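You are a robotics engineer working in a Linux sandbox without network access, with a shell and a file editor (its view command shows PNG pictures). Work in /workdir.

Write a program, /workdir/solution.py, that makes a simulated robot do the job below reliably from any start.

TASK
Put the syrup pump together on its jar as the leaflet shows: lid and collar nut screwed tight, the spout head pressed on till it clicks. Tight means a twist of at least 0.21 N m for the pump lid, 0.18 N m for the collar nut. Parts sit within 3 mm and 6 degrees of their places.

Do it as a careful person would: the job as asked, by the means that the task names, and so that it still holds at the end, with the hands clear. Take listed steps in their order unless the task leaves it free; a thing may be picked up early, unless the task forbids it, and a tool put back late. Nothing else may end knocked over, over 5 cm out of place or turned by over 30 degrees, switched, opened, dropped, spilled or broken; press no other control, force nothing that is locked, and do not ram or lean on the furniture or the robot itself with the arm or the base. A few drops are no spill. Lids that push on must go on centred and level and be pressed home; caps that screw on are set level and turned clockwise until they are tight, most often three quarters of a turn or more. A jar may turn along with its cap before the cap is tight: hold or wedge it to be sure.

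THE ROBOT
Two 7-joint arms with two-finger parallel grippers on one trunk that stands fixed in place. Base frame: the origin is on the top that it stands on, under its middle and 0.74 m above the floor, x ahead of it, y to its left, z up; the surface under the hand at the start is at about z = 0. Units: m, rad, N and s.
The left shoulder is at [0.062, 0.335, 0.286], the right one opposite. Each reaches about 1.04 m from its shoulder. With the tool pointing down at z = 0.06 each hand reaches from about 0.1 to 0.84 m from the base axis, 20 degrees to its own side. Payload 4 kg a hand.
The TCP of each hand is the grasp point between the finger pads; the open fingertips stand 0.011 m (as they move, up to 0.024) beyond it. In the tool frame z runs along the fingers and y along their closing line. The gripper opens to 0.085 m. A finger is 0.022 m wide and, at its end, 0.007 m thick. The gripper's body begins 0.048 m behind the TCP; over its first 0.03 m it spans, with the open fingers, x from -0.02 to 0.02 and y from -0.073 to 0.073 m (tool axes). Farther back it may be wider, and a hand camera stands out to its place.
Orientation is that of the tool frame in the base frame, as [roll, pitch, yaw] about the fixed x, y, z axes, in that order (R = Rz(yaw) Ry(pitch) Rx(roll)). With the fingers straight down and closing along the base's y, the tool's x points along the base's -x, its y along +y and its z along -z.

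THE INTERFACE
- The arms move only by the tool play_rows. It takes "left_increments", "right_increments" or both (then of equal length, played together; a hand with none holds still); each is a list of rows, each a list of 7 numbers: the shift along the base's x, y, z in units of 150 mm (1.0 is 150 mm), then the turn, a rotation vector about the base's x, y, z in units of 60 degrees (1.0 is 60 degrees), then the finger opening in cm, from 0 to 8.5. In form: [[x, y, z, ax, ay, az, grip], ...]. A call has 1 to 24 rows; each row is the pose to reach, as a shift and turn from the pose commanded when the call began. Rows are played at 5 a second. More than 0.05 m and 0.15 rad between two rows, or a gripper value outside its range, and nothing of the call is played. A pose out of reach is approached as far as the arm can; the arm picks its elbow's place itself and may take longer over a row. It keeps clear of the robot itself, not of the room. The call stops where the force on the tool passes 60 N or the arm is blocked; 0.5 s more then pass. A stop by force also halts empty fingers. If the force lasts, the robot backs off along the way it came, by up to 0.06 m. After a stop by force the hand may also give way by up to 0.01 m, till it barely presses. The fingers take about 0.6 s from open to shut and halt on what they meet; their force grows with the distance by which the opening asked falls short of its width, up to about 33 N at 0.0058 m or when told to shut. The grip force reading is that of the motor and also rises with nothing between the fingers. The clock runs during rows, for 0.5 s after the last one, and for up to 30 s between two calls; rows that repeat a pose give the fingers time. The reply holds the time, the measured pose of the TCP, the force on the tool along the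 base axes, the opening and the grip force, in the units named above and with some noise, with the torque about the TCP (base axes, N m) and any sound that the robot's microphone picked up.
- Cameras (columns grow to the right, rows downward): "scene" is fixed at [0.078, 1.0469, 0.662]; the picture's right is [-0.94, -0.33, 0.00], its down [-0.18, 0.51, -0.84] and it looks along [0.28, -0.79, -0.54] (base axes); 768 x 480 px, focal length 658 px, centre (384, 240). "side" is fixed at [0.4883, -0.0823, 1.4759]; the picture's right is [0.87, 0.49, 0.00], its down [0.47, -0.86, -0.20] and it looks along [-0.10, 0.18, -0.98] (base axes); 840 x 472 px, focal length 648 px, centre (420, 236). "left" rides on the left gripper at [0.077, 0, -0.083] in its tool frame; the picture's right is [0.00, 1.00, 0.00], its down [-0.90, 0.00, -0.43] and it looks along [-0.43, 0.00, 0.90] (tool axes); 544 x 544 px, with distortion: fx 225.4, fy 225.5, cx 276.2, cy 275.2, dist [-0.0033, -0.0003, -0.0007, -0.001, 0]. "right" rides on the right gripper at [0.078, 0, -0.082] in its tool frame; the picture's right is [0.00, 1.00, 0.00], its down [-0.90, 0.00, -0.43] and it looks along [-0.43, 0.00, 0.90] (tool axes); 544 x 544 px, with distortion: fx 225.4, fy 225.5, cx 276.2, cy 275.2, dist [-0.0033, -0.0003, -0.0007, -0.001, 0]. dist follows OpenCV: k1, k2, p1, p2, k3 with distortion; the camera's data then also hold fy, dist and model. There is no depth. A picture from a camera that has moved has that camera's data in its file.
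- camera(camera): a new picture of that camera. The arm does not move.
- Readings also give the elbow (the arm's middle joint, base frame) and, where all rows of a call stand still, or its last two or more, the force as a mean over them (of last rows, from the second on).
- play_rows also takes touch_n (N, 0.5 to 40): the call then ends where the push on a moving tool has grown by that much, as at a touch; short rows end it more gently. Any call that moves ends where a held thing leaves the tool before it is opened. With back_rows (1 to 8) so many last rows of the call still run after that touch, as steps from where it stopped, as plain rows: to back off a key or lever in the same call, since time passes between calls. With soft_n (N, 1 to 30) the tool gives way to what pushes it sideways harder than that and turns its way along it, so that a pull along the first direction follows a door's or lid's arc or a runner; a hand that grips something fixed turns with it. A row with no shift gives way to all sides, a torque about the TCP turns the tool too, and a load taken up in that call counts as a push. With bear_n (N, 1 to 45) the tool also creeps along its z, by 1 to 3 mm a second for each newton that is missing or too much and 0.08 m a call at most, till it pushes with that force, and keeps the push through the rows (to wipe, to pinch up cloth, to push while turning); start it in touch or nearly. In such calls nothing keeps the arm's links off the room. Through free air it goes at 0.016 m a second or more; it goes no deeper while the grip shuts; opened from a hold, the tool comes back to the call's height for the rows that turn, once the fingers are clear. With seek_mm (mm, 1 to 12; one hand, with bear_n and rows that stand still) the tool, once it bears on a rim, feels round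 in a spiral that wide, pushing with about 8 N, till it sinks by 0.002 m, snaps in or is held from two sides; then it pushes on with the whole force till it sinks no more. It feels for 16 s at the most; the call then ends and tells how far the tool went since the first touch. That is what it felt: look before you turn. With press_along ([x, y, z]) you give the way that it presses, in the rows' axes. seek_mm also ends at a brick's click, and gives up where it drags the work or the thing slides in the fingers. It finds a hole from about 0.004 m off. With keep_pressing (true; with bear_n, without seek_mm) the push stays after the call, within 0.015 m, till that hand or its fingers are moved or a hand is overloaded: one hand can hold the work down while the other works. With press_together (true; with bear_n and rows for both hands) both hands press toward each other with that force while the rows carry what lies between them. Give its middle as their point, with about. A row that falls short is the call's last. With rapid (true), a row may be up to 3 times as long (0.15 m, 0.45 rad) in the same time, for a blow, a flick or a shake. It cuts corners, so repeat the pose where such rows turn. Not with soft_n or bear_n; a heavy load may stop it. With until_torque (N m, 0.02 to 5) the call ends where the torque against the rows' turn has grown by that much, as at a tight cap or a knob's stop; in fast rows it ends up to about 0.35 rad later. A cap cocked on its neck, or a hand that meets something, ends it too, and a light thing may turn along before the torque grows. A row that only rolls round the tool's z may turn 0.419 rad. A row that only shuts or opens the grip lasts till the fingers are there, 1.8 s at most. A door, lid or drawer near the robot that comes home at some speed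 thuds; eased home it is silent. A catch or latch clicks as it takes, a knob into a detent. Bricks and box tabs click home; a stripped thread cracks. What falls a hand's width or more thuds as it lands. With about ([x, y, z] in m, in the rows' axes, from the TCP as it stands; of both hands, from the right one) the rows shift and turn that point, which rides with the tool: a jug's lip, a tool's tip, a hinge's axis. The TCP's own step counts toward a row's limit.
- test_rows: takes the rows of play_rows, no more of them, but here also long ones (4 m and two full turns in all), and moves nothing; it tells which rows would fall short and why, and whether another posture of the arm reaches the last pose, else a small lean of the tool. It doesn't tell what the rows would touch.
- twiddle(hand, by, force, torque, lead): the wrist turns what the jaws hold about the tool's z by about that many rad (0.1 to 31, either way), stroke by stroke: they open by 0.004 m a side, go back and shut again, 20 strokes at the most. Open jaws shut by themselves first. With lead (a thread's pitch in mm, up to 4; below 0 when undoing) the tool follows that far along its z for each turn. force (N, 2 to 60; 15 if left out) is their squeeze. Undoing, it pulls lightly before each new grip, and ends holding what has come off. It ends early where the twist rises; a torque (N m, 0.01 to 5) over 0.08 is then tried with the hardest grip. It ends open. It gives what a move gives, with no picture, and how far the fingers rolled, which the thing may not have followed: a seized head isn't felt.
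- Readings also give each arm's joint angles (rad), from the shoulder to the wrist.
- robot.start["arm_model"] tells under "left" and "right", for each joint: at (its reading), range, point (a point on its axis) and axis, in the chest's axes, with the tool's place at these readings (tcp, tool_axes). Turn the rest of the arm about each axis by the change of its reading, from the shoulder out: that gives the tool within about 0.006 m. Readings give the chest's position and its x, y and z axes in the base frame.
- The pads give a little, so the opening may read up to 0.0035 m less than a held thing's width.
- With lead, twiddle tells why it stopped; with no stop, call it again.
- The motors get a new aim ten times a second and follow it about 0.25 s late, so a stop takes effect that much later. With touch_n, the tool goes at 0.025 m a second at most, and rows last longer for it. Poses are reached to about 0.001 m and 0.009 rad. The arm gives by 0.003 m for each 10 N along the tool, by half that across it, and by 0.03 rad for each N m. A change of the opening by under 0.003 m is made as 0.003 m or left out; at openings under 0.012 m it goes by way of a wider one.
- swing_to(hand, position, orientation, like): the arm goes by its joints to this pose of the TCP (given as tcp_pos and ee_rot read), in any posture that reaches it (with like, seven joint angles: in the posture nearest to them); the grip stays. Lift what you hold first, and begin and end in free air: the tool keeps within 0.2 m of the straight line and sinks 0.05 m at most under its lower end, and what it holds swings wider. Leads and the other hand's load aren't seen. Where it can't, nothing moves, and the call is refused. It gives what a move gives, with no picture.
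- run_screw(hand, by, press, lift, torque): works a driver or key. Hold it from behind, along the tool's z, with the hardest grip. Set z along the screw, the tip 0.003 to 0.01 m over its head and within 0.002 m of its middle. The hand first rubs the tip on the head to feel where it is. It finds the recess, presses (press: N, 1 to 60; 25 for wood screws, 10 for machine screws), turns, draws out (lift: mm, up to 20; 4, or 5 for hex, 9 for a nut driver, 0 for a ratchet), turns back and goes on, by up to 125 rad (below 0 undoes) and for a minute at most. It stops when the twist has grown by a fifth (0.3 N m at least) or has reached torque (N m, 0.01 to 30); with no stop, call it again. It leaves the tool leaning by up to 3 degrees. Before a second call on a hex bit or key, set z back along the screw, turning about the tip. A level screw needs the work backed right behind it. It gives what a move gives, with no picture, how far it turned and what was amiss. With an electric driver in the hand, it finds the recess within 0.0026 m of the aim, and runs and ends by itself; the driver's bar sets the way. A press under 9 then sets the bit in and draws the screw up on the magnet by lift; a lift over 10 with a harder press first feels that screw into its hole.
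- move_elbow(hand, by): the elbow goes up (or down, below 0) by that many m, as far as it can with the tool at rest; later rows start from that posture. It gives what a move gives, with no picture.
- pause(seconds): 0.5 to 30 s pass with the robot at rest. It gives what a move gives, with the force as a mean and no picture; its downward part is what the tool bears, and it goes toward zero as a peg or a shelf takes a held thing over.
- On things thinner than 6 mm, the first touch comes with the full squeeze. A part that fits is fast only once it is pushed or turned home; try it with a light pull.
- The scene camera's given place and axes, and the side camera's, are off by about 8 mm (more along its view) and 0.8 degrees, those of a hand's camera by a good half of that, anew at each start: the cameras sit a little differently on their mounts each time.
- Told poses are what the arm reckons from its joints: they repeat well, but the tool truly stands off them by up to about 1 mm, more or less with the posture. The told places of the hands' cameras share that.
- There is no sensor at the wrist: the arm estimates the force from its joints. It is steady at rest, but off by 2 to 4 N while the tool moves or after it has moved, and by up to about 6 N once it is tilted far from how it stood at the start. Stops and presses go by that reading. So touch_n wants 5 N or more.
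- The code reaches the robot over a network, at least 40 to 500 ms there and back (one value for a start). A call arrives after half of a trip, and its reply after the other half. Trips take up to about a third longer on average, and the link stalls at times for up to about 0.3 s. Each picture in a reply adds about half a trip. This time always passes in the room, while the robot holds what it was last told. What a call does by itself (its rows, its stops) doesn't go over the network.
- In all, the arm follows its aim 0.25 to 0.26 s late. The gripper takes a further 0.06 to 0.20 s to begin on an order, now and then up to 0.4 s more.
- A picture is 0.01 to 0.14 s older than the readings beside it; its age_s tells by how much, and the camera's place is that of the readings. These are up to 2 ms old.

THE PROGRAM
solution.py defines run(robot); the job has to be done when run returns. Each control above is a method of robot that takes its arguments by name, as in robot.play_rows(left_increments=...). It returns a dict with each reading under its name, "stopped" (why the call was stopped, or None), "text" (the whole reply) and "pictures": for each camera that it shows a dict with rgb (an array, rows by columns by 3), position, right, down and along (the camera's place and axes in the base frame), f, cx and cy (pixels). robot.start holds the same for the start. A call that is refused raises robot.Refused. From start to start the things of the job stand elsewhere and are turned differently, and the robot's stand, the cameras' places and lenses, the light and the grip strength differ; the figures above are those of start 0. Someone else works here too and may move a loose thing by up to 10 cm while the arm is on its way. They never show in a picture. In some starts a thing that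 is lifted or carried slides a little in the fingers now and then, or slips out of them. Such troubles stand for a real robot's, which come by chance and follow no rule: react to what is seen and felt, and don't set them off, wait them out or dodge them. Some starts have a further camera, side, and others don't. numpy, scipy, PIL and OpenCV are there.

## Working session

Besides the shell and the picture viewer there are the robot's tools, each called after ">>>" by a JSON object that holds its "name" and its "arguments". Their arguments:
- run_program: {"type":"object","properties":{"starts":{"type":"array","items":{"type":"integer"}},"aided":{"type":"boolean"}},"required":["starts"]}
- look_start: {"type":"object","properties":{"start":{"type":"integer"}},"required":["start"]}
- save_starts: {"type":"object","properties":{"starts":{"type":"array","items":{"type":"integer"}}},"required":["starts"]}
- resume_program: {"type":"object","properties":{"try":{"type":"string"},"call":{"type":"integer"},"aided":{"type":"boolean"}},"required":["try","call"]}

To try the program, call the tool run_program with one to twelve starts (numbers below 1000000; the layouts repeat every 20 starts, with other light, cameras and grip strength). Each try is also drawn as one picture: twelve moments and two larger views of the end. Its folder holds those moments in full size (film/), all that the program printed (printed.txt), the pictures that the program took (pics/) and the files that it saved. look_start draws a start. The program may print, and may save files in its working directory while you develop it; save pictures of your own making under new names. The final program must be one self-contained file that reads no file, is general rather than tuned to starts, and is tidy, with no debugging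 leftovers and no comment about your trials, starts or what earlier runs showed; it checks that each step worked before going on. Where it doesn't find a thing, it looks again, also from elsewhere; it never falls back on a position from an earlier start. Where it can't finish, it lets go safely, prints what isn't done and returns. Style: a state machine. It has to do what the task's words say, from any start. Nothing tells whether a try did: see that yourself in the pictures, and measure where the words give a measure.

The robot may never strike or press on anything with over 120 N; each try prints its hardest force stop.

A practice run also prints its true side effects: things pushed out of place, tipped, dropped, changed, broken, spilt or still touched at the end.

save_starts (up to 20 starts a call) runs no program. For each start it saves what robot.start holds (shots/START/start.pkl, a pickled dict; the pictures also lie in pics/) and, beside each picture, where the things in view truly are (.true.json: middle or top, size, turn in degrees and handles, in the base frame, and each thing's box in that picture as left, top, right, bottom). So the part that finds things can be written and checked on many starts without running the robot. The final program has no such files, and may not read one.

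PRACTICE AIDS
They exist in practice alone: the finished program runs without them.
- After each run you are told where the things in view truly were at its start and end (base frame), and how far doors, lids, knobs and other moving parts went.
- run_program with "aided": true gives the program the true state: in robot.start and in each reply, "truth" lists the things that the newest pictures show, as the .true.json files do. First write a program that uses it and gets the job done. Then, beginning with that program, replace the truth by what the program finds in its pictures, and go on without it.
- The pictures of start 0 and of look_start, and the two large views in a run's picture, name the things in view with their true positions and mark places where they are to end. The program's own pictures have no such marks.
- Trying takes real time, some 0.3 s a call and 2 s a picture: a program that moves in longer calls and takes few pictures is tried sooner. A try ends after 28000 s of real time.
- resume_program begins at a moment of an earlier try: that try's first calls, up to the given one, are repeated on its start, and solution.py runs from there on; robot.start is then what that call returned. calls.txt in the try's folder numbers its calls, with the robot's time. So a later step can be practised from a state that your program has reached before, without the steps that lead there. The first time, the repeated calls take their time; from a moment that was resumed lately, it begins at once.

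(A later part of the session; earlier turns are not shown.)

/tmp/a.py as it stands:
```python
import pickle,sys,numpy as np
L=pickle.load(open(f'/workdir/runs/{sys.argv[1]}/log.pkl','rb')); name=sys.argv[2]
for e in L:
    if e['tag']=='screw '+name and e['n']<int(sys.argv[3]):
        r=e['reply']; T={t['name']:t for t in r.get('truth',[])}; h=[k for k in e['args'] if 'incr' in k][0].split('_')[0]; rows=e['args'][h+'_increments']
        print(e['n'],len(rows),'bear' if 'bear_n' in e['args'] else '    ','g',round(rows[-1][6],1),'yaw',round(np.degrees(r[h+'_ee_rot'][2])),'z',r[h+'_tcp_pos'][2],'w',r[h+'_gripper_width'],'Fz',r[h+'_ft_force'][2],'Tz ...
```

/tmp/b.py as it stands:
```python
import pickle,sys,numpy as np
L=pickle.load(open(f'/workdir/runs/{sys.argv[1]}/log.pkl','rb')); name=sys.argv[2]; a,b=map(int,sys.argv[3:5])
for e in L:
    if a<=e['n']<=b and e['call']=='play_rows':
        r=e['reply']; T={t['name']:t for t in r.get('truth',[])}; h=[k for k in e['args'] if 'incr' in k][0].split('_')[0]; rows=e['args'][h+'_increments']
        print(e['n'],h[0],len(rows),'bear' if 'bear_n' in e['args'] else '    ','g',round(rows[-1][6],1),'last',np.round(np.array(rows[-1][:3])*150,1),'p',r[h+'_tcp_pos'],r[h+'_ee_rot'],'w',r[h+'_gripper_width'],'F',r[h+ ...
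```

```bash
cd /workdir; python3 /tmp/b.py 012_start64 "pump lid" 56 86 | cut -c1-220; echo; python3 /tmp/b.py 012_start60 "pump lid" 56 72 | cut -c1-220
```

```text
56 r 2      g 6.2 last [ -0.7   0.5 -34.8] p [0.1725, -0.0124, 0.1818] [3.138, 0.0, 0.26] w 0.0621 F [2.0, 0.2, 0.9] T [-0.28, 0.11, 0.04] | (115.0, [0.174, -0.012, 0.133], 0)
57 r 1      g 6.2 last [0. 0. 0.] p [0.173, -0.0123, 0.1821] [3.14, 0.0, 0.26] w 0.0621 F [2.3, 0.3, 0.7] T [-0.3, 0.14, 0.02] | (115.0, [0.174, -0.012, 0.133], 0)
59 r 1      g 6.2 last [ 0.2  0.2 -4.7] p [0.1735, -0.012, 0.1774] [3.138, 0.0, 0.26] w 0.0621 F [1.8, 0.2, 1.2] T [-0.34, 0.18, -0.03] | (115.0, [0.174, -0.012, 0.133], 0)
60 r 6      g 6.2 last [ -0.   0. -30.] p [0.1733, -0.0118, 0.1472] [3.138, 0.0, 0.26] w 0.0621 F [-0.1, 0.1, 0.4] T [-0.12, -0.12, 0.15] | (115.0, [0.174, -0.012, 0.133], 0)
61 r 2      g 0.0 last [0. 0. 0.] p [0.1734, -0.0122, 0.1475] [3.138, 0.0, 0.26] w 0.0513 F [0.4, 0.0, 1.1] T [-0.11, 0.03, 0.16] | (115.0, [0.174, -0.012, 0.133], 0)
62 r 13 bear g 0.0 last [0. 0. 0.] p [0.1738, -0.0119, 0.1461] [3.14, -0.004, -1.552] w 0.0513 F [1.2, -1.9, 10.5] T [-0.25, 0.22, 0.12] | (11.0, [0.174, -0.012, 0.131], 0)
63 r 1      g 0.0 last [0. 0. 0.] p [0.1738, -0.0119, 0.1461] [3.14, -0.004, -1.553] w 0.0513 F [1.2, -2.0, 10.8] T [-0.23, 0.24, 0.1] | (11.0, [0.174, -0.012, 0.131], 0)
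64 r 2      g 6.2 last [0. 0. 0.] p [0.1738, -0.0119, 0.1461] [3.14, -0.004, -1.553] w 0.0616 F [1.5, 0.6, 0.6] T [-0.15, 0.24, 0.08] | (11.0, [0.174, -0.012, 0.131], 0)
65 r 13      g 6.2 last [-0.5  0.1  0.4] p [0.1727, -0.0117, 0.1433] [-3.14, -0.002, 1.808] w 0.0616 F [0.3, -0.4, 2.4] T [-0.1, -0.02, -0.06] | (11.0, [0.174, -0.012, 0.131], 0)
66 r 2      g 0.0 last [0. 0. 0.] p [0.1735, -0.0117, 0.1438] [-3.14, -0.002, 1.805] w 0.0521 F [3.3, 1.4, 4.6] T [-0.17, 0.18, -0.11] | (11.0, [0.174, -0.012, 0.131], 0)
67 r 23 bear g 0.0 last [0. 0. 0.] p [0.1737, -0.0128, 0.1415] [-3.14, 0.002, -1.417] w 0.0521 F [2.8, -3.4, 8.2] T [-0.15, 0.07, -0.07] | (-174.0, [0.174, -0.012, 0.129], 0)
68 r 1      g 0.0 last [0. 0. 0.] p [0.1737, -0.0128, 0.1415] [-3.14, 0.002, -1.417] w 0.0521 F [2.7, -3.4, 8.3] T [-0.15, 0.12, -0.1] | (-174.0, [0.174, -0.012, 0.129], 0)
69 r 2      g 6.2 last [0. 0. 0.] p [0.1737, -0.0129, 0.1414] [-3.14, 0.002, -1.415] w 0.0621 F [-0.3, 0.3, 0.2] T [-0.21, -0.12, -0.11] | (-174.0, [0.174, -0.012, 0.129], 0)
70 r 13      g 6.2 last [-0.4  1.1  3.1] p [0.1724, -0.0109, 0.1411] [-3.141, 0.0, 1.949] w 0.0621 F [0.3, -0.7, -0.3] T [0.07, -0.01, -0.04] | (-174.0, [0.174, -0.012, 0.129], 0)
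71 r 2      g 0.0 last [0. 0. 0.] p [0.1728, -0.0106, 0.1416] [3.14, 0.0, 1.944] w 0.0516 F [1.5, 2.0, -1.4] T [-0.05, -0.09, 0.0] | (-174.0, [0.174, -0.012, 0.129], 0)
72 r 24 bear g 0.0 last [0. 0. 0.] p [0.1737, -0.0138, 0.1395] [3.142, -0.003, -1.415] w 0.0513 F [5.7, -5.7, 8.6] T [-0.45, -0.1, 0.11] | (-5.0, [0.174, -0.012, 0.127], 0)
73 r 1      g 0.0 last [0. 0. 0.] p [0.1737, -0.0138, 0.1395] [3.142, -0.003, -1.415] w 0.0513 F [5.6, -5.6, 8.6] T [-0.44, -0.07, 0.06] | (-5.0, [0.174, -0.012, 0.127], 0)
74 r 2      g 6.2 last [0. 0. 0.] p [0.1737, -0.0139, 0.1394] [3.142, -0.003, -1.415] w 0.0616 F [2.0, 1.6, -0.6] T [-0.34, 0.06, 0.11] | (-5.0, [0.174, -0.012, 0.127], 0)
75 r 9      g 6.2 last [-0.4  2.1  2.9] p [0.1718, -0.0087, 0.139] [3.14, 0.003, 0.79] w 0.0616 F [1.9, 2.2, -1.1] T [-0.43, 0.15, 0.16] | (-5.0, [0.174, -0.012, 0.127], 0)
76 r 2      g 0.0 last [0. 0. 0.] p [0.1743, -0.0111, 0.1397] [3.135, 0.004, 0.787] w 0.0516 F [5.4, -2.9, 1.4] T [-0.66, -0.34, 0.1] | (-6.0, [0.174, -0.012, 0.127], 0)
77 r 3 bear g 0.0 last [0. 0. 0.] p [0.1746, -0.0113, 0.1394] [3.134, 0.005, 0.485] w 0.0516 F [7.1, -7.2, 9.8] T [0.09, 0.29, 0.12] | (-23.0, [0.174, -0.012, 0.127], 0)
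78 r 23 bear g 0.0 last [0. 0. 0.] p [0.1723, -0.0124, 0.139] [3.14, -0.005, -0.011] w 0.0516 F [-0.3, -7.4, 4.4] T [0.2, -0.18, 0.12] | (-52.0, [0.171, -0.012, 0.127], 0)
79 r 23 bear g 0.0 last [0. 0. 0.] p [0.168, -0.0098, 0.1387] [3.141, 0.004, -0.349] w 0.0516 F [-1.8, -1.1, 3.0] T [-0.06, -0.34, -0.15] | (-71.0, [0.167, -0.009, 0.127], 0)
80 r 1      g 0.0 last [0. 0. 0.] p [0.168, -0.0098, 0.1387] [3.141, 0.004, -0.349] w 0.0516 F [-1.5, 0.1, 0.4] T [-0.1, -0.41, -0.03] | (-71.0, [0.167, -0.009, 0.127], 0)
81 r 2      g 6.2 last [0. 0. 0.] p [0.168, -0.0098, 0.1387] [3.141, 0.004, -0.349] w 0.0621 F [-1.2, 0.0, 0.4] T [-0.06, -0.41, 0.08] | (-71.0, [0.167, -0.009, 0.127], 0)
82 r 4      g 6.2 last [ 5.3 -2.   3. ] p [0.1734, -0.0114, 0.1421] [-3.14, 0.001, 0.26] w 0.0621 F [2.3, 1.0, -0.2] T [-0.18, 0.19, 0.02] | (-71.0, [0.167, -0.009, 0.127], 0)
83 r 2      g 0.0 last [0. 0. 0.] p [0.1724, -0.0081, 0.1432] [-3.133, 0.0, 0.257] w 0.0521 F [-0.9, 6.3, 0.6] T [-0.13, -0.14, 0.06] | (-71.0, [0.167, -0.009, 0.127], 0)
84 r 23 bear g 0.0 last [0. 0. 0.] p [0.1727, -0.008, 0.1431] [-3.136, 0.0, 0.236] w 0.0516 F [0.1, 1.7, 0.5] T [-0.25, -0.03, -0.35] | (-72.0, [0.167, -0.009, 0.127], 0)
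85 r 1      g 0.0 last [0. 0. 0.] p [0.1727, -0.008, 0.1431] [-3.136, 0.0, 0.236] w 0.0516 F [0.5, 1.5, 0.2] T [-0.25, -0.07, -0.41] | (-72.0, [0.167, -0.009, 0.127], 0)
86 r 2      g 6.2 last [0. 0. 0.] p [0.1727, -0.0081, 0.143] [-3.136, 0.0, 0.236] w 0.0621 F [1.0, 1.4, 0.5] T [-0.37, -0.1, -0.04] | (-72.0, [0.167, -0.009, 0.127], 0)

57 l 1      g 6.2 last [-0.2  0.  -4.9] p [0.4206, 0.1335, 0.1775] [-3.14, -0.002, 1.312] w 0.0621 F [0.0, 0.1, 0.9] T [-0.04, 0.05, 0.16] | (-153.0, [0.421, 0.135, 0.133], 0)
58 l 7      g 6.2 last [ -0.   0. -30.] p [0.4204, 0.1341, 0.1474] [-3.14, -0.002, 1.314] w 0.0621 F [0.0, -1.7, 0.4] T [0.16, 0.06, 0.04] | (-153.0, [0.421, 0.135, 0.133], 0)
59 l 2      g 0.0 last [0. 0. 0.] p [0.4205, 0.134, 0.1478] [-3.141, -0.002, 1.312] w 0.0519 F [-0.1, -1.6, 0.9] T [0.22, 0.09, 0.05] | (-153.0, [0.421, 0.135, 0.133], 0)
60 l 24 bear g 0.0 last [0. 0. 0.] p [0.4211, 0.136, 0.1455] [-3.14, 0.009, -2.045] w 0.0519 F [-2.1, 3.3, 11.5] T [0.36, -0.05, 0.03] | (15.0, [0.421, 0.135, 0.13], 0)
61 l 13 bear g 0.0 last [0. 0. 0.] p [0.4216, 0.1342, 0.1439] [3.133, -0.004, 2.412] w 0.0519 F [-0.4, 2.0, 8.0] T [0.06, 0.04, 0.01] | (-90.0, [0.421, 0.135, 0.129], 0)
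62 l 1      g 0.0 last [0. 0. 0.] p [0.4216, 0.1342, 0.1439] [3.133, -0.004, 2.412] w 0.0519 F [-0.2, 2.3, 8.7] T [-0.1, 0.16, 0.02] | (-90.0, [0.421, 0.135, 0.129], 0)
63 l 2      g 6.2 last [0. 0. 0.] p [0.4216, 0.1342, 0.1438] [3.133, -0.004, 2.41] w 0.0624 F [0.2, -0.1, -1.0] T [-0.1, 0.06, 0.06] | (-90.0, [0.421, 0.135, 0.129], 0)
64 l 13      g 6.2 last [-1.2 -0.5  0.3] p [0.4195, 0.1329, 0.1402] [3.138, -0.005, -0.506] w 0.0624 F [-0.3, -0.6, 0.2] T [0.1, 0.03, -0.13] | (-54.0, [0.421, 0.135, 0.13], 0)
65 l 2      g 0.0 last [0. 0. 0.] p [0.4209, 0.1349, 0.1423] [-3.141, -0.007, -0.503] w 0.0519 F [0.6, 2.3, 4.7] T [0.24, -0.06, -0.15] | (-54.0, [0.421, 0.135, 0.13], 0)
66 l 19 bear g 0.0 last [0. 0. 0.] p [0.4203, 0.1351, 0.1402] [-3.14, 0.004, 3.121] w 0.0519 F [-1.6, 4.8, 9.4] T [-0.04, 0.1, 0.02] | (153.0, [0.421, 0.135, 0.128], 0)
67 l 1      g 0.0 last [0. 0. 0.] p [0.4203, 0.1351, 0.1402] [-3.14, 0.004, 3.121] w 0.0519 F [-1.7, 4.9, 9.6] T [-0.05, 0.13, 0.04] | (153.0, [0.421, 0.135, 0.128], 0)
68 l 2      g 6.2 last [0. 0. 0.] p [0.4203, 0.1351, 0.1402] [-3.14, 0.004, 3.121] w 0.0624 F [0.7, -0.2, 0.4] T [0.0, 0.05, -0.02] | (153.0, [0.421, 0.135, 0.128], 0)
69 l 10      g 6.2 last [ 0.1 -1.4  2.2] p [0.4193, 0.1322, 0.1383] [3.138, -0.003, -0.55] w 0.0624 F [0.5, -0.8, 0.3] T [0.11, 0.06, 0.03] | (155.0, [0.421, 0.135, 0.128], 0)
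70 l 2      g 0.0 last [0. 0. 0.] p [0.4214, 0.1345, 0.1403] [-3.138, -0.005, -0.552] w 0.0516 F [3.0, 4.3, 4.0] T [0.06, 0.09, 0.03] | (155.0, [0.421, 0.135, 0.128], 0)
71 l 7 bear g 0.0 last [0. 0. 0.] p [0.421, 0.1335, 0.1398] [-3.141, 0.002, -1.403] w 0.0516 F [0.5, 3.0, 9.2] T [0.23, 0.06, 0.03] | (108.0, [0.421, 0.135, 0.128], 0)
72 l 23 bear g 0.0 last [0. 0. 0.] p [0.4202, 0.1335, 0.1396] [3.141, 0.002, -1.904] w 0.0513 F [-1.8, 1.7, 9.0] T [0.26, -0.1, -0.01] | (79.0, [0.421, 0.135, 0.127], 0)
```

```bash
cd /workdir; ls runs dev; grep -l twiddle runs/*/calls.txt | head; grep -h "commanded pose" runs/012_start64/out.txt | sort | uniq -c | sort -rn | head -8 | cut -c1-400
```

```text
dev:
common.py
ed.py
exp1.py
exp2.py
exp3.py
geo.py
geofit.py
grip.pkl
gripfit.py
joint.py
joint2.pkl
kin0.py
lib0.py
log.sh
mock.py
mount.pkl
old_parts.py
show.py
t_close.py
t_false.py
t_held.py
t_mock.py
t_sum.py
t_survey.py
vis.py
wrap.py

runs:
002_start0
003_start9
004_start9
005_start9
006_start1
006_start12
006_start16
006_start5
007_start12
007_start16
007_start8
007_start9
008_start8
009_start20
009_start34
009_start39
010_start41
010_start42
010_start43
010_start44
010_start45
010_start47
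010_start49
010_start50
010_start51
010_start56
011_start60
011_start63
012_start60
012_start63
012_start64
runs/007_start12/calls.txt
runs/007_start9/calls.txt
      1    #84 play_rows: stopped in row 3 (right hand): the torque grew by the amount asked; the commanded pose is now the measured one
      1    #79 play_rows: stopped in row 17 (right hand): the torque grew by the amount asked; the commanded pose is now the measured one
      1    #46 play_rows: stopped in row 4 (left hand): the force on the tool changed by as much as was asked; the commanded pose now lies on the row's line, as far along as the tool got
      1    #295 play_rows: stopped in row 23 (left hand): the force on the tool changed by as much as was asked; the commanded pose now lies on the row's line, as far along as the tool got
      1    #270 play_rows: stopped in row 22 (right hand): the force on the tool changed by as much as was asked; the commanded pose now lies on the row's line, as far along as the tool got
      1    #247 play_rows: stopped in row 10 (right hand): the force on the tool changed by as much as was asked; the commanded pose now lies on the row's line, as far along as the tool got
```

```bash
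cd /workdir; grep -h twiddle runs/007_start{9,12}/calls.txt | cut -c1-250; cat runs/007_start9/printed.txt | cut -c1-260 | head -60; cat runs/*/out.txt | grep -ho "play_rows: .*" | sed 's/row [0-9]*/row N/; s/left hand/X/; s/right hand/X/; s/[0-9.]\+/N/g' | sort | uniq -c | sort -rn | head -20 | cut -c1-330
```

```text
48 94.2 s twiddle
50 116.2 s twiddle
52 128.8 s twiddle
50 60.1 s twiddle
52 62.3 s twiddle
54 64.4 s twiddle
grip #36 t=44.7 p=[0.4111, 0.3071, 0.0385] yaw=-1.698 q7=1.302 F=[-2.9, -2.2, 4.5] T=[0.15, -0.03, -0.27] w=0.0515 g=34.4
{'name': 'pump lid', 'centre': [0.385, 0.087, 0.236], 'size': [0.118, 0.118, 0.043], 'yaw': -14.0, 'tilt': 0, 'foot_top_z': [0.214, 0.257]} #39 t=47.9 p=[0.3848, 0.0866, 0.2525] yaw=-1.569 q7=0.831 F=[-1.3, -0.4, -2.3] T=[-0.07, -0.37, -0.16] w=0.0515 g=34.7
above #44 t=55.9 p=[0.3845, 0.0857, 0.1569] yaw=-1.569 q7=0.791 F=[-0.4, -0.8, -4.0] T=[-0.03, -0.06, -0.08] w=0.0511 g=34.3
   #45 play_rows: stopped in row 7 (left hand): the force on the tool changed by as much as was asked; the commanded pose now lies on the row's line, as far along as the tool got
touch #45 t=57.9 p=[0.3849, 0.0852, 0.1497] yaw=-1.569 q7=0.787 F=[-1.0, 0.6, -0.7] T=[-0.24, -0.3, 0.07] w=0.0511 g=34.7
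{'name': 'pump lid', 'centre': [0.384, 0.086, 0.133], 'size': [0.118, 0.118, 0.043], 'yaw': -14.0, 'tilt': 0, 'foot_top_z': [0.111, 0.154]}
variant 2
   #48 twiddle: fingers rolled: 9.006 | strokes: 4
#48 t=94.2 p=[0.3848, 0.0858, 0.1449] yaw=1.99 q7=2.871 F=[-2.0, -0.9, -2.0] T=[-0.02, -0.48, -0.02] w=0.0647 g=0.0
{'name': 'pump lid', 'centre': [0.384, 0.086, 0.127], 'size': [0.118, 0.118, 0.043], 'yaw': -169.0, 'tilt': 0, 'foot_top_z': [0.105, 0.148]} {'name': 'syrup jar', 'centre': [0.384, 0.086, 0.058], 'size': [0.132, 0.132, 0.115], 'yaw': -90.0, 'tilt': 0, 'foot_to
   #50 twiddle: fingers rolled: 0.192 | strokes: 2 | stopped: the twist at the wrist rose to the torque asked for
#50 t=116.2 p=[0.3847, 0.0855, 0.1449] yaw=-1.501 q7=0.581 F=[-0.9, 1.3, -2.4] T=[-0.52, -0.31, -0.3] w=0.0647 g=0.1
{'name': 'pump lid', 'centre': [0.384, 0.086, 0.127], 'size': [0.118, 0.118, 0.043], 'yaw': 172.0, 'tilt': 0, 'foot_top_z': [0.105, 0.148]} {'name': 'syrup jar', 'centre': [0.384, 0.086, 0.058], 'size': [0.132, 0.132, 0.115], 'yaw': -90.0, 'tilt': 0, 'foot_top
   #52 twiddle: fingers rolled: 0.017 | strokes: 2 | stopped: the twist at the wrist rose to the torque asked for
#52 t=128.8 p=[0.3847, 0.0858, 0.1447] yaw=-1.55 q7=0.625 F=[-1.7, 0.5, -0.6] T=[-0.08, -0.34, -0.03] w=0.0647 g=0.1
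{'name': 'pump lid', 'centre': [0.384, 0.086, 0.127], 'size': [0.118, 0.118, 0.043], 'yaw': 169.0, 'tilt': 0, 'foot_top_z': [0.105, 0.148]} {'name': 'syrup jar', 'centre': [0.384, 0.086, 0.058], 'size': [0.132, 0.132, 0.115], 'yaw': -90.0, 'tilt': 0, 'foot_top
    103 play_rows: hardest press of base, trunk or arm so far: N N
     39 play_rows: stopped in row N (X): the force on the tool changed by as much as was asked; the commanded pose now lies on the row's line, as far along as the tool got
     35 play_rows: stopped in row N (X): the torque grew by the amount asked; the commanded pose is now the measured one
      4 play_rows: heard: snap
      4 play_rows: X out of reach, approached as far as the arm can: row N (row N: joint N, N at its end (N is at the shoulder); short by N m and N rad)
      3 play_rows: the right upper arm leant on something, up to N N | hardest press of base, trunk or arm so far: N N | stopped in row N (X): the arm was blocked (upper arm on something outside); the commanded pose is now the measured one
      3 play_rows: stopped in row N (X): the held thing left the tool; the commanded pose is now the measured one
      3 play_rows: heard: thud
      1 play_rows: the right upper arm leant on something, up to N N | hardest press of base, trunk or arm so far: N N
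      1 play_rows: stopped in row N (X): the force on the tool passed its limit at N N (the readings are from after the stop); the commanded pose is now the measured one
      1 play_rows: heard: thud | stopped in row N (X): the held thing left the tool; the commanded pose is now the measured one
      1 play_rows: X out of reach, approached as far as the arm can: row N (row N: the arm would meet the robot's body; short by N m and N rad)
```

```bash
cd /workdir; cat dev/exp2.py | head -120; grep -n "def screw" -A40 dev/exp3.py | head -70
```

```text
def run(robot):
    print(robot.start.keys())
    if 'arm_model' not in robot.start: robot.start['arm_model'] = pickle.load(open('/workdir/runs/007_start8/log.pkl','rb'))[0]['reply']['arm_model']
    spy = Spy(robot); rig = Rig(spy); arm = rig.arms[0]; arm.order = 0
    def show(tag):
        t = {x['name']: x for x in spy.last['truth']}; l = spy.last
        print(tag, 'hand %.1f' % (l['left_ee_rot'][2] / DEGREE), 'lid', t['pump lid']['yaw'], t['pump lid']['foot_top_z'][0], 'jar', t['syrup jar']['yaw'], 'Tz', l['left_ft_torque'][2], 'Fz', l['left_ft_force'][2], 'w', l['left_gripper_width'], l['left_tcp_pos'][2])
    show('start'); T = arm.aim = arm.aim; a = 0
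    rig.glide(arm, shift(z=0.002) @ T); T = arm.aim
    for i in range(30):
        d = 0.2 if i < 2 else 0.04; a += d
        rows = dict(left_increments=[[0, 0, -d * 0.004 / 6.283 / 0.15, 0, 0, -d / 1.0472, 0]])
        rig.call('play_rows', **rows); show('%.2f' % a)
    arm.aim = arm.pose; rig.set_fingers(arm, 0.075); show('open')
    spy.save()
94:    def screw(s, arm, part, torque):
95-        rig = s.rig; total = 0
96-        for stroke in range(14):
97-            back, n = s.sweep(arm, part.width + 0.014); n = min(n, 24)
98-            if n > 2:
99-                start = arm.aim
100-                path = [shift(z=-0.004 * k * 0.14 / 6.283) @ start @ turn(z=k * 0.14) for k in range(1, n + 1)]
101-                whole, r = rig.play({arm: path}, until_torque=torque); total += wrap(yaw_of(start) - yaw_of(arm.pose) - 2) + 2
102-                print('  stroke', round(total, 2), s.tr(part), 'jar', s.spy.truth['syrup jar']['yaw'], s.spy.st(arm))
103-                if r['stopped']:
104-                    for k in range(2):
105-                        start = arm.aim; whole, r = rig.play({arm: [start @ turn(z=k * 0.03) for k in range(1, 20)]}, until_torque=torque + 0.1)
106-                        print('  slow', round(wrap(yaw_of(start) - yaw_of(arm.pose)), 2), s.tr(part), 'jar', s.spy.truth['syrup jar']['yaw'], s.spy.st(arm))
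107-                    return
108-            rig.set_fingers(arm, part.width + 0.014)
109-            back, n = s.sweep(arm, part.width + 0.014); back = min(back, 24) * 0.14; start = arm.aim
110-            if back < 0.3: print('   no sweep'); return
111-            rig.play({arm: [start @ turn(z=-a) for a in np.linspace(0, back, int(back / 0.3) + 2)[1:]]}); rig.set_fingers(arm, 0)
112-
113-    def survey(s):
114-        rig, pl = s.rig, s.pl; sg = {a: 1 if a.name == 'left' else -1 for a in rig.arms}
115-        un = {a: np.sign(a.joints[6]) * np.sign(a.axes[6, 2]) for a in rig.arms}
116-        for i, (x, y, z, yaw) in enumerate([(0.36, 0.22, 0.36, 0), (0.33, 0.2, 0.36, 1), (0.38, 0.24, 0.36, 2), (0.30, 0.2, 0.36, 3)]):
117-            s.spy.tag = 'survey%d' % i
118-            goals = {a: shift(x, sg[a] * y, z) @ turn(z=-un[a] * yaw * np.pi / 2) @ POINT_DOWN for a in rig.arms}
119-            try:
120-                rows = {a: pl.way(a, g) for a, g in goals.items()}
121-                if any(r is None for r in rows.values()):
122-                    for a, g in goals.items(): pl.travel(a, g)
123-                else: rig.play(rows)
124-            except Setback as e: print(s.spy.tag, e)
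125-            for a in rig.arms: rig.picture(a); s.see()
126-
127-    def step(s, part):
128-        rig, pl, world, spy = s.rig, s.pl, s.world, s.spy
129-        s.see(); jar = pose_of(world.poses[JAR][:3, 3] * (1, 1, 0)); jyaw = spy.truth['syrup jar']['yaw'] * DEGREE
130-        targets = np.array([jar @ shift(z=part.seat) @ turn(z=a) for a in (SPINS if part is not SPOUT else [jyaw])])
131-        lift = {BARREL: 0.06, BALL: 0.085, SPRING: 0.04}.get(part, 0)
132-        plan = s.plan(part, shift(z=lift) @ targets, part.slant); final = plan is not None
133-        if not final:
134-            spots = [jar @ shift(*(heading(a) * r)) for a in np.arange(12) * np.pi / 6 for r in (0.15, 0.22)]
```

```bash
cd /workdir; python3 /tmp/a.py 012_start64 "collar nut" 2000 | tail -22 | cut -c1-170; for r in 010_start41 010_start42 010_start43 010_start45 010_start47; do echo $r; grep -E "stroke|slow" runs/$r/out.txt | tail -9 | cut -c1-230; done
```

```text
329 20 bear g 0.0 yaw -75 z 0.1757 w 0.0516 Fz 10.6 Tz 0.02 | (88.0, 0.154, 0) 70.0 [0.164, -0.011, 0.058] 
330 1      g 0.0 yaw -75 z 0.1757 w 0.0516 Fz 10.6 Tz 0.03 | (88.0, 0.154, 0) 70.0 [0.164, -0.011, 0.058] 
331 2      g 6.1 yaw -75 z 0.1756 w 0.0605 Fz -2.5 Tz 0.02 | (88.0, 0.154, 0) 70.0 [0.164, -0.011, 0.058] 
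332 4      g 6.1 yaw -41 z 0.175 w 0.0605 Fz 4.7 Tz -0.18 | (89.0, 0.154, 0) 70.0 [0.164, -0.011, 0.058] 
333 2      g 0.0 yaw -41 z 0.1753 w 0.0516 Fz 7.3 Tz -0.15 | (89.0, 0.154, 0) 70.0 [0.164, -0.011, 0.058] 
374 23 bear g 0.0 yaw 76 z 0.1826 w 0.0516 Fz 8.8 Tz 0.15 | (61.0, 0.154, 0) 70.0 [0.164, -0.011, 0.058] 
375 23 bear g 0.0 yaw 48 z 0.1823 w 0.0516 Fz 10.0 Tz -0.1 | (32.0, 0.154, 0) 70.0 [0.164, -0.011, 0.058] 
376 23 bear g 0.0 yaw 19 z 0.182 w 0.0516 Fz 11.0 Tz -0.02 | (4.0, 0.154, 0) 70.0 [0.164, -0.011, 0.058] 
416 23 bear g 0.0 yaw 76 z 0.1827 w 0.0508 Fz 9.7 Tz -0.06 | (-25.0, 0.153, 0) 70.0 [0.164, -0.011, 0.058] 
417 23 bear g 0.0 yaw 48 z 0.1825 w 0.0508 Fz 9.4 Tz -0.12 | (-53.0, 0.153, 0) 70.0 [0.164, -0.011, 0.058] 
418 23 bear g 0.0 yaw 19 z 0.1822 w 0.0508 Fz 7.0 Tz -0.13 | (-82.0, 0.153, 0) 70.0 [0.164, -0.011, 0.058] 
459 23 bear g 0.0 yaw 76 z 0.1824 w 0.0516 Fz 8.9 Tz -0.02 | (-111.0, 0.153, 0) 70.0 [0.164, -0.011, 0.058] 
460 23 bear g 0.0 yaw 48 z 0.1821 w 0.0516 Fz 9.7 Tz 0.05 | (-140.0, 0.153, 0) 70.0 [0.164, -0.011, 0.058] 
461 23 bear g 0.0 yaw 19 z 0.1819 w 0.0516 Fz 9.6 Tz 0.0 | (-168.0, 0.152, 0) 70.0 [0.164, -0.011, 0.058] 
501 23 bear g 0.0 yaw 76 z 0.1823 w 0.0521 Fz 11.1 Tz -0.01 | (163.0, 0.152, 0) 70.0 [0.164, -0.011, 0.058] 
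502 23 bear g 0.0 yaw 48 z 0.1821 w 0.0521 Fz 8.8 Tz 0.1 | (135.0, 0.152, 0) 70.0 [0.164, -0.011, 0.058] 
503 23 bear g 0.0 yaw 19 z 0.1819 w 0.0521 Fz 9.6 Tz 0.08 | (106.0, 0.152, 0) 70.0 [0.164, -0.011, 0.058] 
543 23 bear g 0.0 yaw 76 z 0.1822 w 0.0521 Fz 10.0 Tz -0.03 | (77.0, 0.151, 0) 70.0 [0.164, -0.01, 0.058] 
544 23 bear g 0.0 yaw 48 z 0.1818 w 0.0521 Fz 10.8 Tz -0.09 | (49.0, 0.151, 0) 70.0 [0.164, -0.01, 0.058] 
545 23 bear g 0.0 yaw 19 z 0.1816 w 0.0521 Fz 8.0 Tz -0.08 | (20.0, 0.151, 0) 70.0 [0.164, -0.01, 0.058] 
624 23 bear g 0.0 yaw 47 z 0.1826 w 0.0516 Fz 12.4 Tz 0.26 | (-9.0, 0.151, 0) 70.0 [0.164, -0.01, 0.058] 
625 23 bear g 0.0 yaw 18 z 0.1826 w 0.0516 Fz 10.4 Tz -0.02 | (-38.0, 0.15, 0) 70.0 [0.164, -0.011, 0.058] 
010_start41
  stroke 2.24 pump lid c=[0.413, 0.131, 0.131] z=[0.11, 0.153] yaw=-180.0 tilt=0 jar -116.0 #32 t=47.1 p=[0.4136, 0.1303, 0.147] yaw=1.95 q7=2.843 F=[1.0, -1.9, 0.0] T=[-0.14, 0.08, 0.0] w=0.052 g=37.0
  stroke 4.48 pump lid c=[0.413, 0.131, 0.13] z=[0.108, 0.151] yaw=52.0 tilt=0 jar -116.0 #36 t=56.9 p=[0.4133, 0.1306, 0.1453] yaw=3.068 q7=2.74 F=[-0.7, 0.0, 1.0] T=[-0.1, -0.06, 0.07] w=0.0508 g=36.6
  stroke 7.84 pump lid c=[0.413, 0.131, 0.128] z=[0.106, 0.149] yaw=-141.0 tilt=0 jar -116.0 #40 t=70.9 p=[0.4127, 0.1305, 0.1436] yaw=3.07 q7=2.744 F=[2.6, 0.6, -1.2] T=[-0.17, 0.54, 0.29] w=0.052 g=36.4
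  slow 0.57 pump lid c=[0.413, 0.131, 0.127] z=[0.106, 0.149] yaw=-173.0 tilt=0 jar -116.0 #41 t=75.3 p=[0.4129, 0.1308, 0.1432] yaw=2.504 q7=2.972 F=[0.4, 0.2, 1.3] T=[0.13, 0.0, -0.06] w=0.052 g=36.8
  slow 0.57 pump lid c=[0.413, 0.131, 0.127] z=[0.105, 0.148] yaw=154.0 tilt=0 jar -116.0 #42 t=81.1 p=[0.413, 0.1312, 0.143] yaw=1.934 q7=3.035 F=[0.0, 1.8, -0.9] T=[-0.15, -0.09, 0.09] w=0.052 g=36.1
010_start42
  stroke 3.64 pump lid c=[0.484, 0.01, 0.13] z=[0.109, 0.152] yaw=67.0 tilt=0 jar -174.0 #33 t=57.1 p=[0.484, 0.0101, 0.1477] yaw=0.471 q7=-2.749 F=[-0.2, 3.2, 2.7] T=[-0.38, -0.19, 0.08] w=0.0517 g=62.1
  stroke 5.38 pump lid c=[0.484, 0.01, 0.129] z=[0.108, 0.151] yaw=-32.0 tilt=0 jar -174.0 #37 t=68.6 p=[0.4843, 0.01, 0.1465] yaw=1.667 q7=-1.656 F=[0.2, 1.2, -0.1] T=[-0.17, 0.36, 0.21] w=0.0517 g=62.1
  slow 0.57 pump lid c=[0.485, 0.01, 0.129] z=[0.107, 0.15] yaw=-64.0 tilt=0 jar -174.0 #38 t=73.1 p=[0.4843, 0.0101, 0.1462] yaw=1.098 q7=-2.159 F=[-2.5, -1.1, 1.8] T=[-0.15, -0.32, 0.02] w=0.0511 g=61.1
  slow 0.57 pump lid c=[0.485, 0.01, 0.129] z=[0.107, 0.15] yaw=-95.0 tilt=0 jar -174.0 #39 t=78.4 p=[0.4844, 0.0101, 0.1461] yaw=0.527 q7=-2.669 F=[-0.5, 0.4, -0.7] T=[-0.22, -0.22, 0.04] w=0.0511 g=60.1
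  stroke 3.37 collar nut c=[0.485, 0.01, 0.159] z=[0.145, 0.172] yaw=-1.0 tilt=0 jar -174.0 #142 t=243.4 p=[0.4843, 0.0101, 0.1771] yaw=2.66 q7=2.733 F=[0.1, -0.2, 3.3] T=[-0.03, 0.04, 0.23] w=0.0517 g=62.3
  stroke 6.45 collar nut c=[0.485, 0.01, 0.157] z=[0.144, 0.171] yaw=-177.0 tilt=0 jar -174.0 #146 t=256.8 p=[0.4844, 0.0099, 0.1755] yaw=2.941 q7=2.833 F=[-1.0, 0.9, 3.9] T=[0.03, -0.15, 0.09] w=0.0511 g=61.8
  stroke 8.08 collar nut c=[0.485, 0.01, 0.156] z=[0.143, 0.17] yaw=89.0 tilt=0 jar -174.0 #150 t=268.2 p=[0.4844, 0.0096, 0.175] yaw=-1.613 q7=1.508 F=[0.2, 0.0, 1.5] T=[-0.23, -0.09, 0.11] w=0.052 g=62.9
  slow 0.57 collar nut c=[0.485, 0.01, 0.156] z=[0.142, 0.17] yaw=57.0 tilt=0 jar -174.0 #151 t=274.7 p=[0.4843, 0.0098, 0.1745] yaw=-2.18 q7=2.0 F=[-0.1, 0.7, -0.2] T=[-0.18, -0.15, 0.33] w=0.052 g=62.3
  slow 0.56 collar nut c=[0.485, 0.01, 0.156] z=[0.142, 0.169] yaw=24.0 tilt=0 jar -174.0 #152 t=280.4 p=[0.4842, 0.0099, 0.1743] yaw=-2.744 q7=2.496 F=[0.7, 1.4, 0.2] T=[-0.31, -0.05, 0.4] w=0.052 g=62.4
010_start43
  slow 0.57 pump lid c=[0.49, -0.107, 0.132] z=[0.11, 0.153] yaw=-58.0 tilt=0 jar 8.0 #30 t=51.5 p=[0.4898, -0.1068, 0.1484] yaw=-2.36 q7=-2.449 F=[-0.9, 1.0, -2.3] T=[0.48, 0.13, 0.13] w=0.0512 g=39.3
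  stroke 3.37 collar nut c=[0.49, -0.107, 0.162] z=[0.148, 0.176] yaw=-163.0 tilt=0 jar 8.0 #144 t=229.9 p=[0.4896, -0.1045, 0.1792] yaw=2.391 q7=2.74 F=[-5.0, 6.4, 3.7] T=[-0.25, 0.03, -0.02] w=0.0515 g=40.0
  stroke 6.17 collar nut c=[0.49, -0.107, 0.16] z=[0.147, 0.174] yaw=36.0 tilt=0 jar 8.0 #148 t=242.3 p=[0.4896, -0.1058, 0.178] yaw=2.956 q7=2.768 F=[-1.0, 5.0, 4.1] T=[-0.15, 0.12, 0.02] w=0.052 g=40.5
  stroke 9.53 collar nut c=[0.49, -0.107, 0.158] z=[0.145, 0.172] yaw=-156.0 tilt=0 jar 8.0 #152 t=255.9 p=[0.4897, -0.1057, 0.1766] yaw=2.962 q7=2.78 F=[-2.0, 3.9, 5.9] T=[-0.07, 0.09, -0.02] w=0.0515 g=40.2
  stroke 12.89 collar nut c=[0.49, -0.107, 0.156] z=[0.143, 0.17] yaw=12.0 tilt=0 jar 8.0 #156 t=271.1 p=[0.4899, -0.1055, 0.1749] yaw=2.964 q7=2.81 F=[-1.0, 3.9, 6.5] T=[-0.13, 0.12, -0.03] w=0.052 g=39.9
  stroke 16.24 collar nut c=[0.49, -0.107, 0.155] z=[0.141, 0.168] yaw=-180.0 tilt=0 jar 8.0 #160 t=284.7 p=[0.4901, -0.1057, 0.1745] yaw=2.969 q7=2.813 F=[-3.9, 5.4, 8.3] T=[-0.12, -0.33, 0.14] w=0.0512 g=40.8
  stroke 17.75 collar nut c=[0.49, -0.107, 0.154] z=[0.14, 0.167] yaw=94.0 tilt=0 jar 8.0 #164 t=296.3 p=[0.4901, -0.1068, 0.1749] yaw=-1.471 q7=1.122 F=[0.4, 1.9, 2.6] T=[-0.14, 0.03, -0.18] w=0.052 g=40.7
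  slow 0.35 collar nut c=[0.49, -0.107, 0.154] z=[0.14, 0.167] yaw=74.0 tilt=0 jar 8.0 #165 t=300.9 p=[0.4898, -0.1067, 0.1749] yaw=-1.818 q7=1.449 F=[-0.3, 2.2, 0.3] T=[-0.28, -0.02, -0.01] w=0.052 g=40.7
  slow 0.56 collar nut c=[0.49, -0.107, 0.154] z=[0.14, 0.167] yaw=42.0 tilt=0 jar 8.0 #166 t=306.6 p=[0.4896, -0.1065, 0.1745] yaw=-2.375 q7=1.962 F=[0.5, 2.1, 1.5] T=[-0.26, -0.03, -0.03] w=0.052 g=40.3
010_start45
  stroke 3.36 pump lid c=[0.195, 0.096, 0.13] z=[0.109, 0.152] yaw=-144.0 tilt=0 jar -156.0 #31 t=62.8 p=[0.1979, 0.0942, 0.1607] yaw=2.404 q7=2.274 F=[-5.5, 3.8, 34.0] T=[1.19, -1.2, -0.17] w=0.0364 g=56.3
  stroke 3.82 pump lid c=[0.195, 0.096, 0.13] z=[0.109, 0.152] yaw=-156.0 tilt=0 jar -156.0 #35 t=71.8 p=[0.1983, 0.0939, 0.1483] yaw=-0.981 q7=0.298 F=[-3.4, -1.2, -0.4] T=[-0.02, -0.09, -0.1] w=0.0516 g=56.5
  slow 0.57 pump lid c=[0.195, 0.096, 0.13] z=[0.108, 0.151] yaw=171.0 tilt=0 jar -156.0 #36 t=77.6 p=[0.1983, 0.0938, 0.1491] yaw=-1.552 q7=0.761 F=[-3.7, 1.4, 1.4] T=[0.12, -0.71, -0.04] w=0.0516 g=56.8
  slow 0.56 pump lid c=[0.195, 0.096, 0.13] z=[0.108, 0.151] yaw=137.0 tilt=0 jar -156.0 #37 t=82.1 p=[0.2002, 0.0918, 0.1518] yaw=-2.112 q7=1.276 F=[-0.9, -3.4, 6.7] T=[-0.37, -1.03, -0.02] w=0.0472 g=54.6
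010_start47
  stroke 9.52 collar nut c=[0.256, 0.205, 0.159] z=[0.146, 0.173] yaw=-176.0 tilt=0 jar -46.0 #140 t=270.1 p=[0.256, 0.2056, 0.1757] yaw=-1.228 q7=-2.831 F=[-1.5, 1.7, 3.7] T=[-0.03, 0.15, 0.02] w=0.0516 g=34.9
  stroke 12.74 collar nut c=[0.256, 0.205, 0.158] z=[0.144, 0.171] yaw=-1.0 tilt=0 jar -46.0 #144 t=286.0 p=[0.2558, 0.2056, 0.1739] yaw=-1.093 q7=-2.74 F=[-2.2, 0.9, 1.6] T=[0.31, -0.01, -0.18] w=0.0516 g=35.0
  stroke 16.1 collar nut c=[0.256, 0.205, 0.156] z=[0.142, 0.169] yaw=167.0 tilt=0 jar -46.0 #148 t=299.2 p=[0.256, 0.2051, 0.1724] yaw=-1.089 q7=-2.758 F=[0.9, -1.3, 3.4] T=[0.3, 0.36, 0.05] w=0.0516 g=34.6
  stroke 19.46 collar nut c=[0.256, 0.205, 0.154] z=[0.141, 0.168] yaw=-26.0 tilt=0 jar -46.0 #152 t=315.0 p=[0.2561, 0.2052, 0.1693] yaw=-1.089 q7=-2.772 F=[-1.1, -0.8, 0.0] T=[0.47, -0.33, -0.12] w=0.0512 g=35.0
  stroke 22.83 collar nut c=[0.256, 0.205, 0.152] z=[0.139, 0.166] yaw=141.0 tilt=0 jar -46.0 #156 t=329.0 p=[0.2561, 0.2054, 0.1675] yaw=-1.091 q7=-2.798 F=[-2.0, 0.3, 1.3] T=[0.46, -0.07, 0.05] w=0.052 g=35.2
  stroke 26.18 collar nut c=[0.256, 0.205, 0.15] z=[0.136, 0.163] yaw=-51.0 tilt=0 jar -46.0 #160 t=345.1 p=[0.2561, 0.2052, 0.1644] yaw=-1.084 q7=-2.81 F=[1.9, -1.3, 0.0] T=[0.41, 0.23, 0.19] w=0.0508 g=34.3
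  stroke 26.89 collar nut c=[0.256, 0.205, 0.15] z=[0.136, 0.163] yaw=-84.0 tilt=0 jar -46.0 #164 t=355.3 p=[0.2561, 0.2055, 0.1647] yaw=1.567 q7=-0.333 F=[0.5, -0.3, 1.2] T=[0.36, 0.15, -0.2] w=0.0516 g=33.9
  slow 0.11 collar nut c=[0.256, 0.205, 0.15] z=[0.136, 0.163] yaw=-88.0 tilt=0 jar -46.0 #165 t=357.8 p=[0.2561, 0.2054, 0.1647] yaw=1.462 q7=-0.436 F=[-1.1, -2.7, 0.2] T=[0.35, 0.02, -0.17] w=0.0516 g=33.2
  slow 0.02 collar nut c=[0.256, 0.205, 0.15] z=[0.136, 0.163] yaw=-88.0 tilt=0 jar -46.0 #166 t=359.3 p=[0.2561, 0.2051, 0.1647] yaw=1.438 q7=-0.457 F=[-0.8, -1.6, -0.7] T=[0.27, 0.03, -0.06] w=0.0512 g=32.4
```

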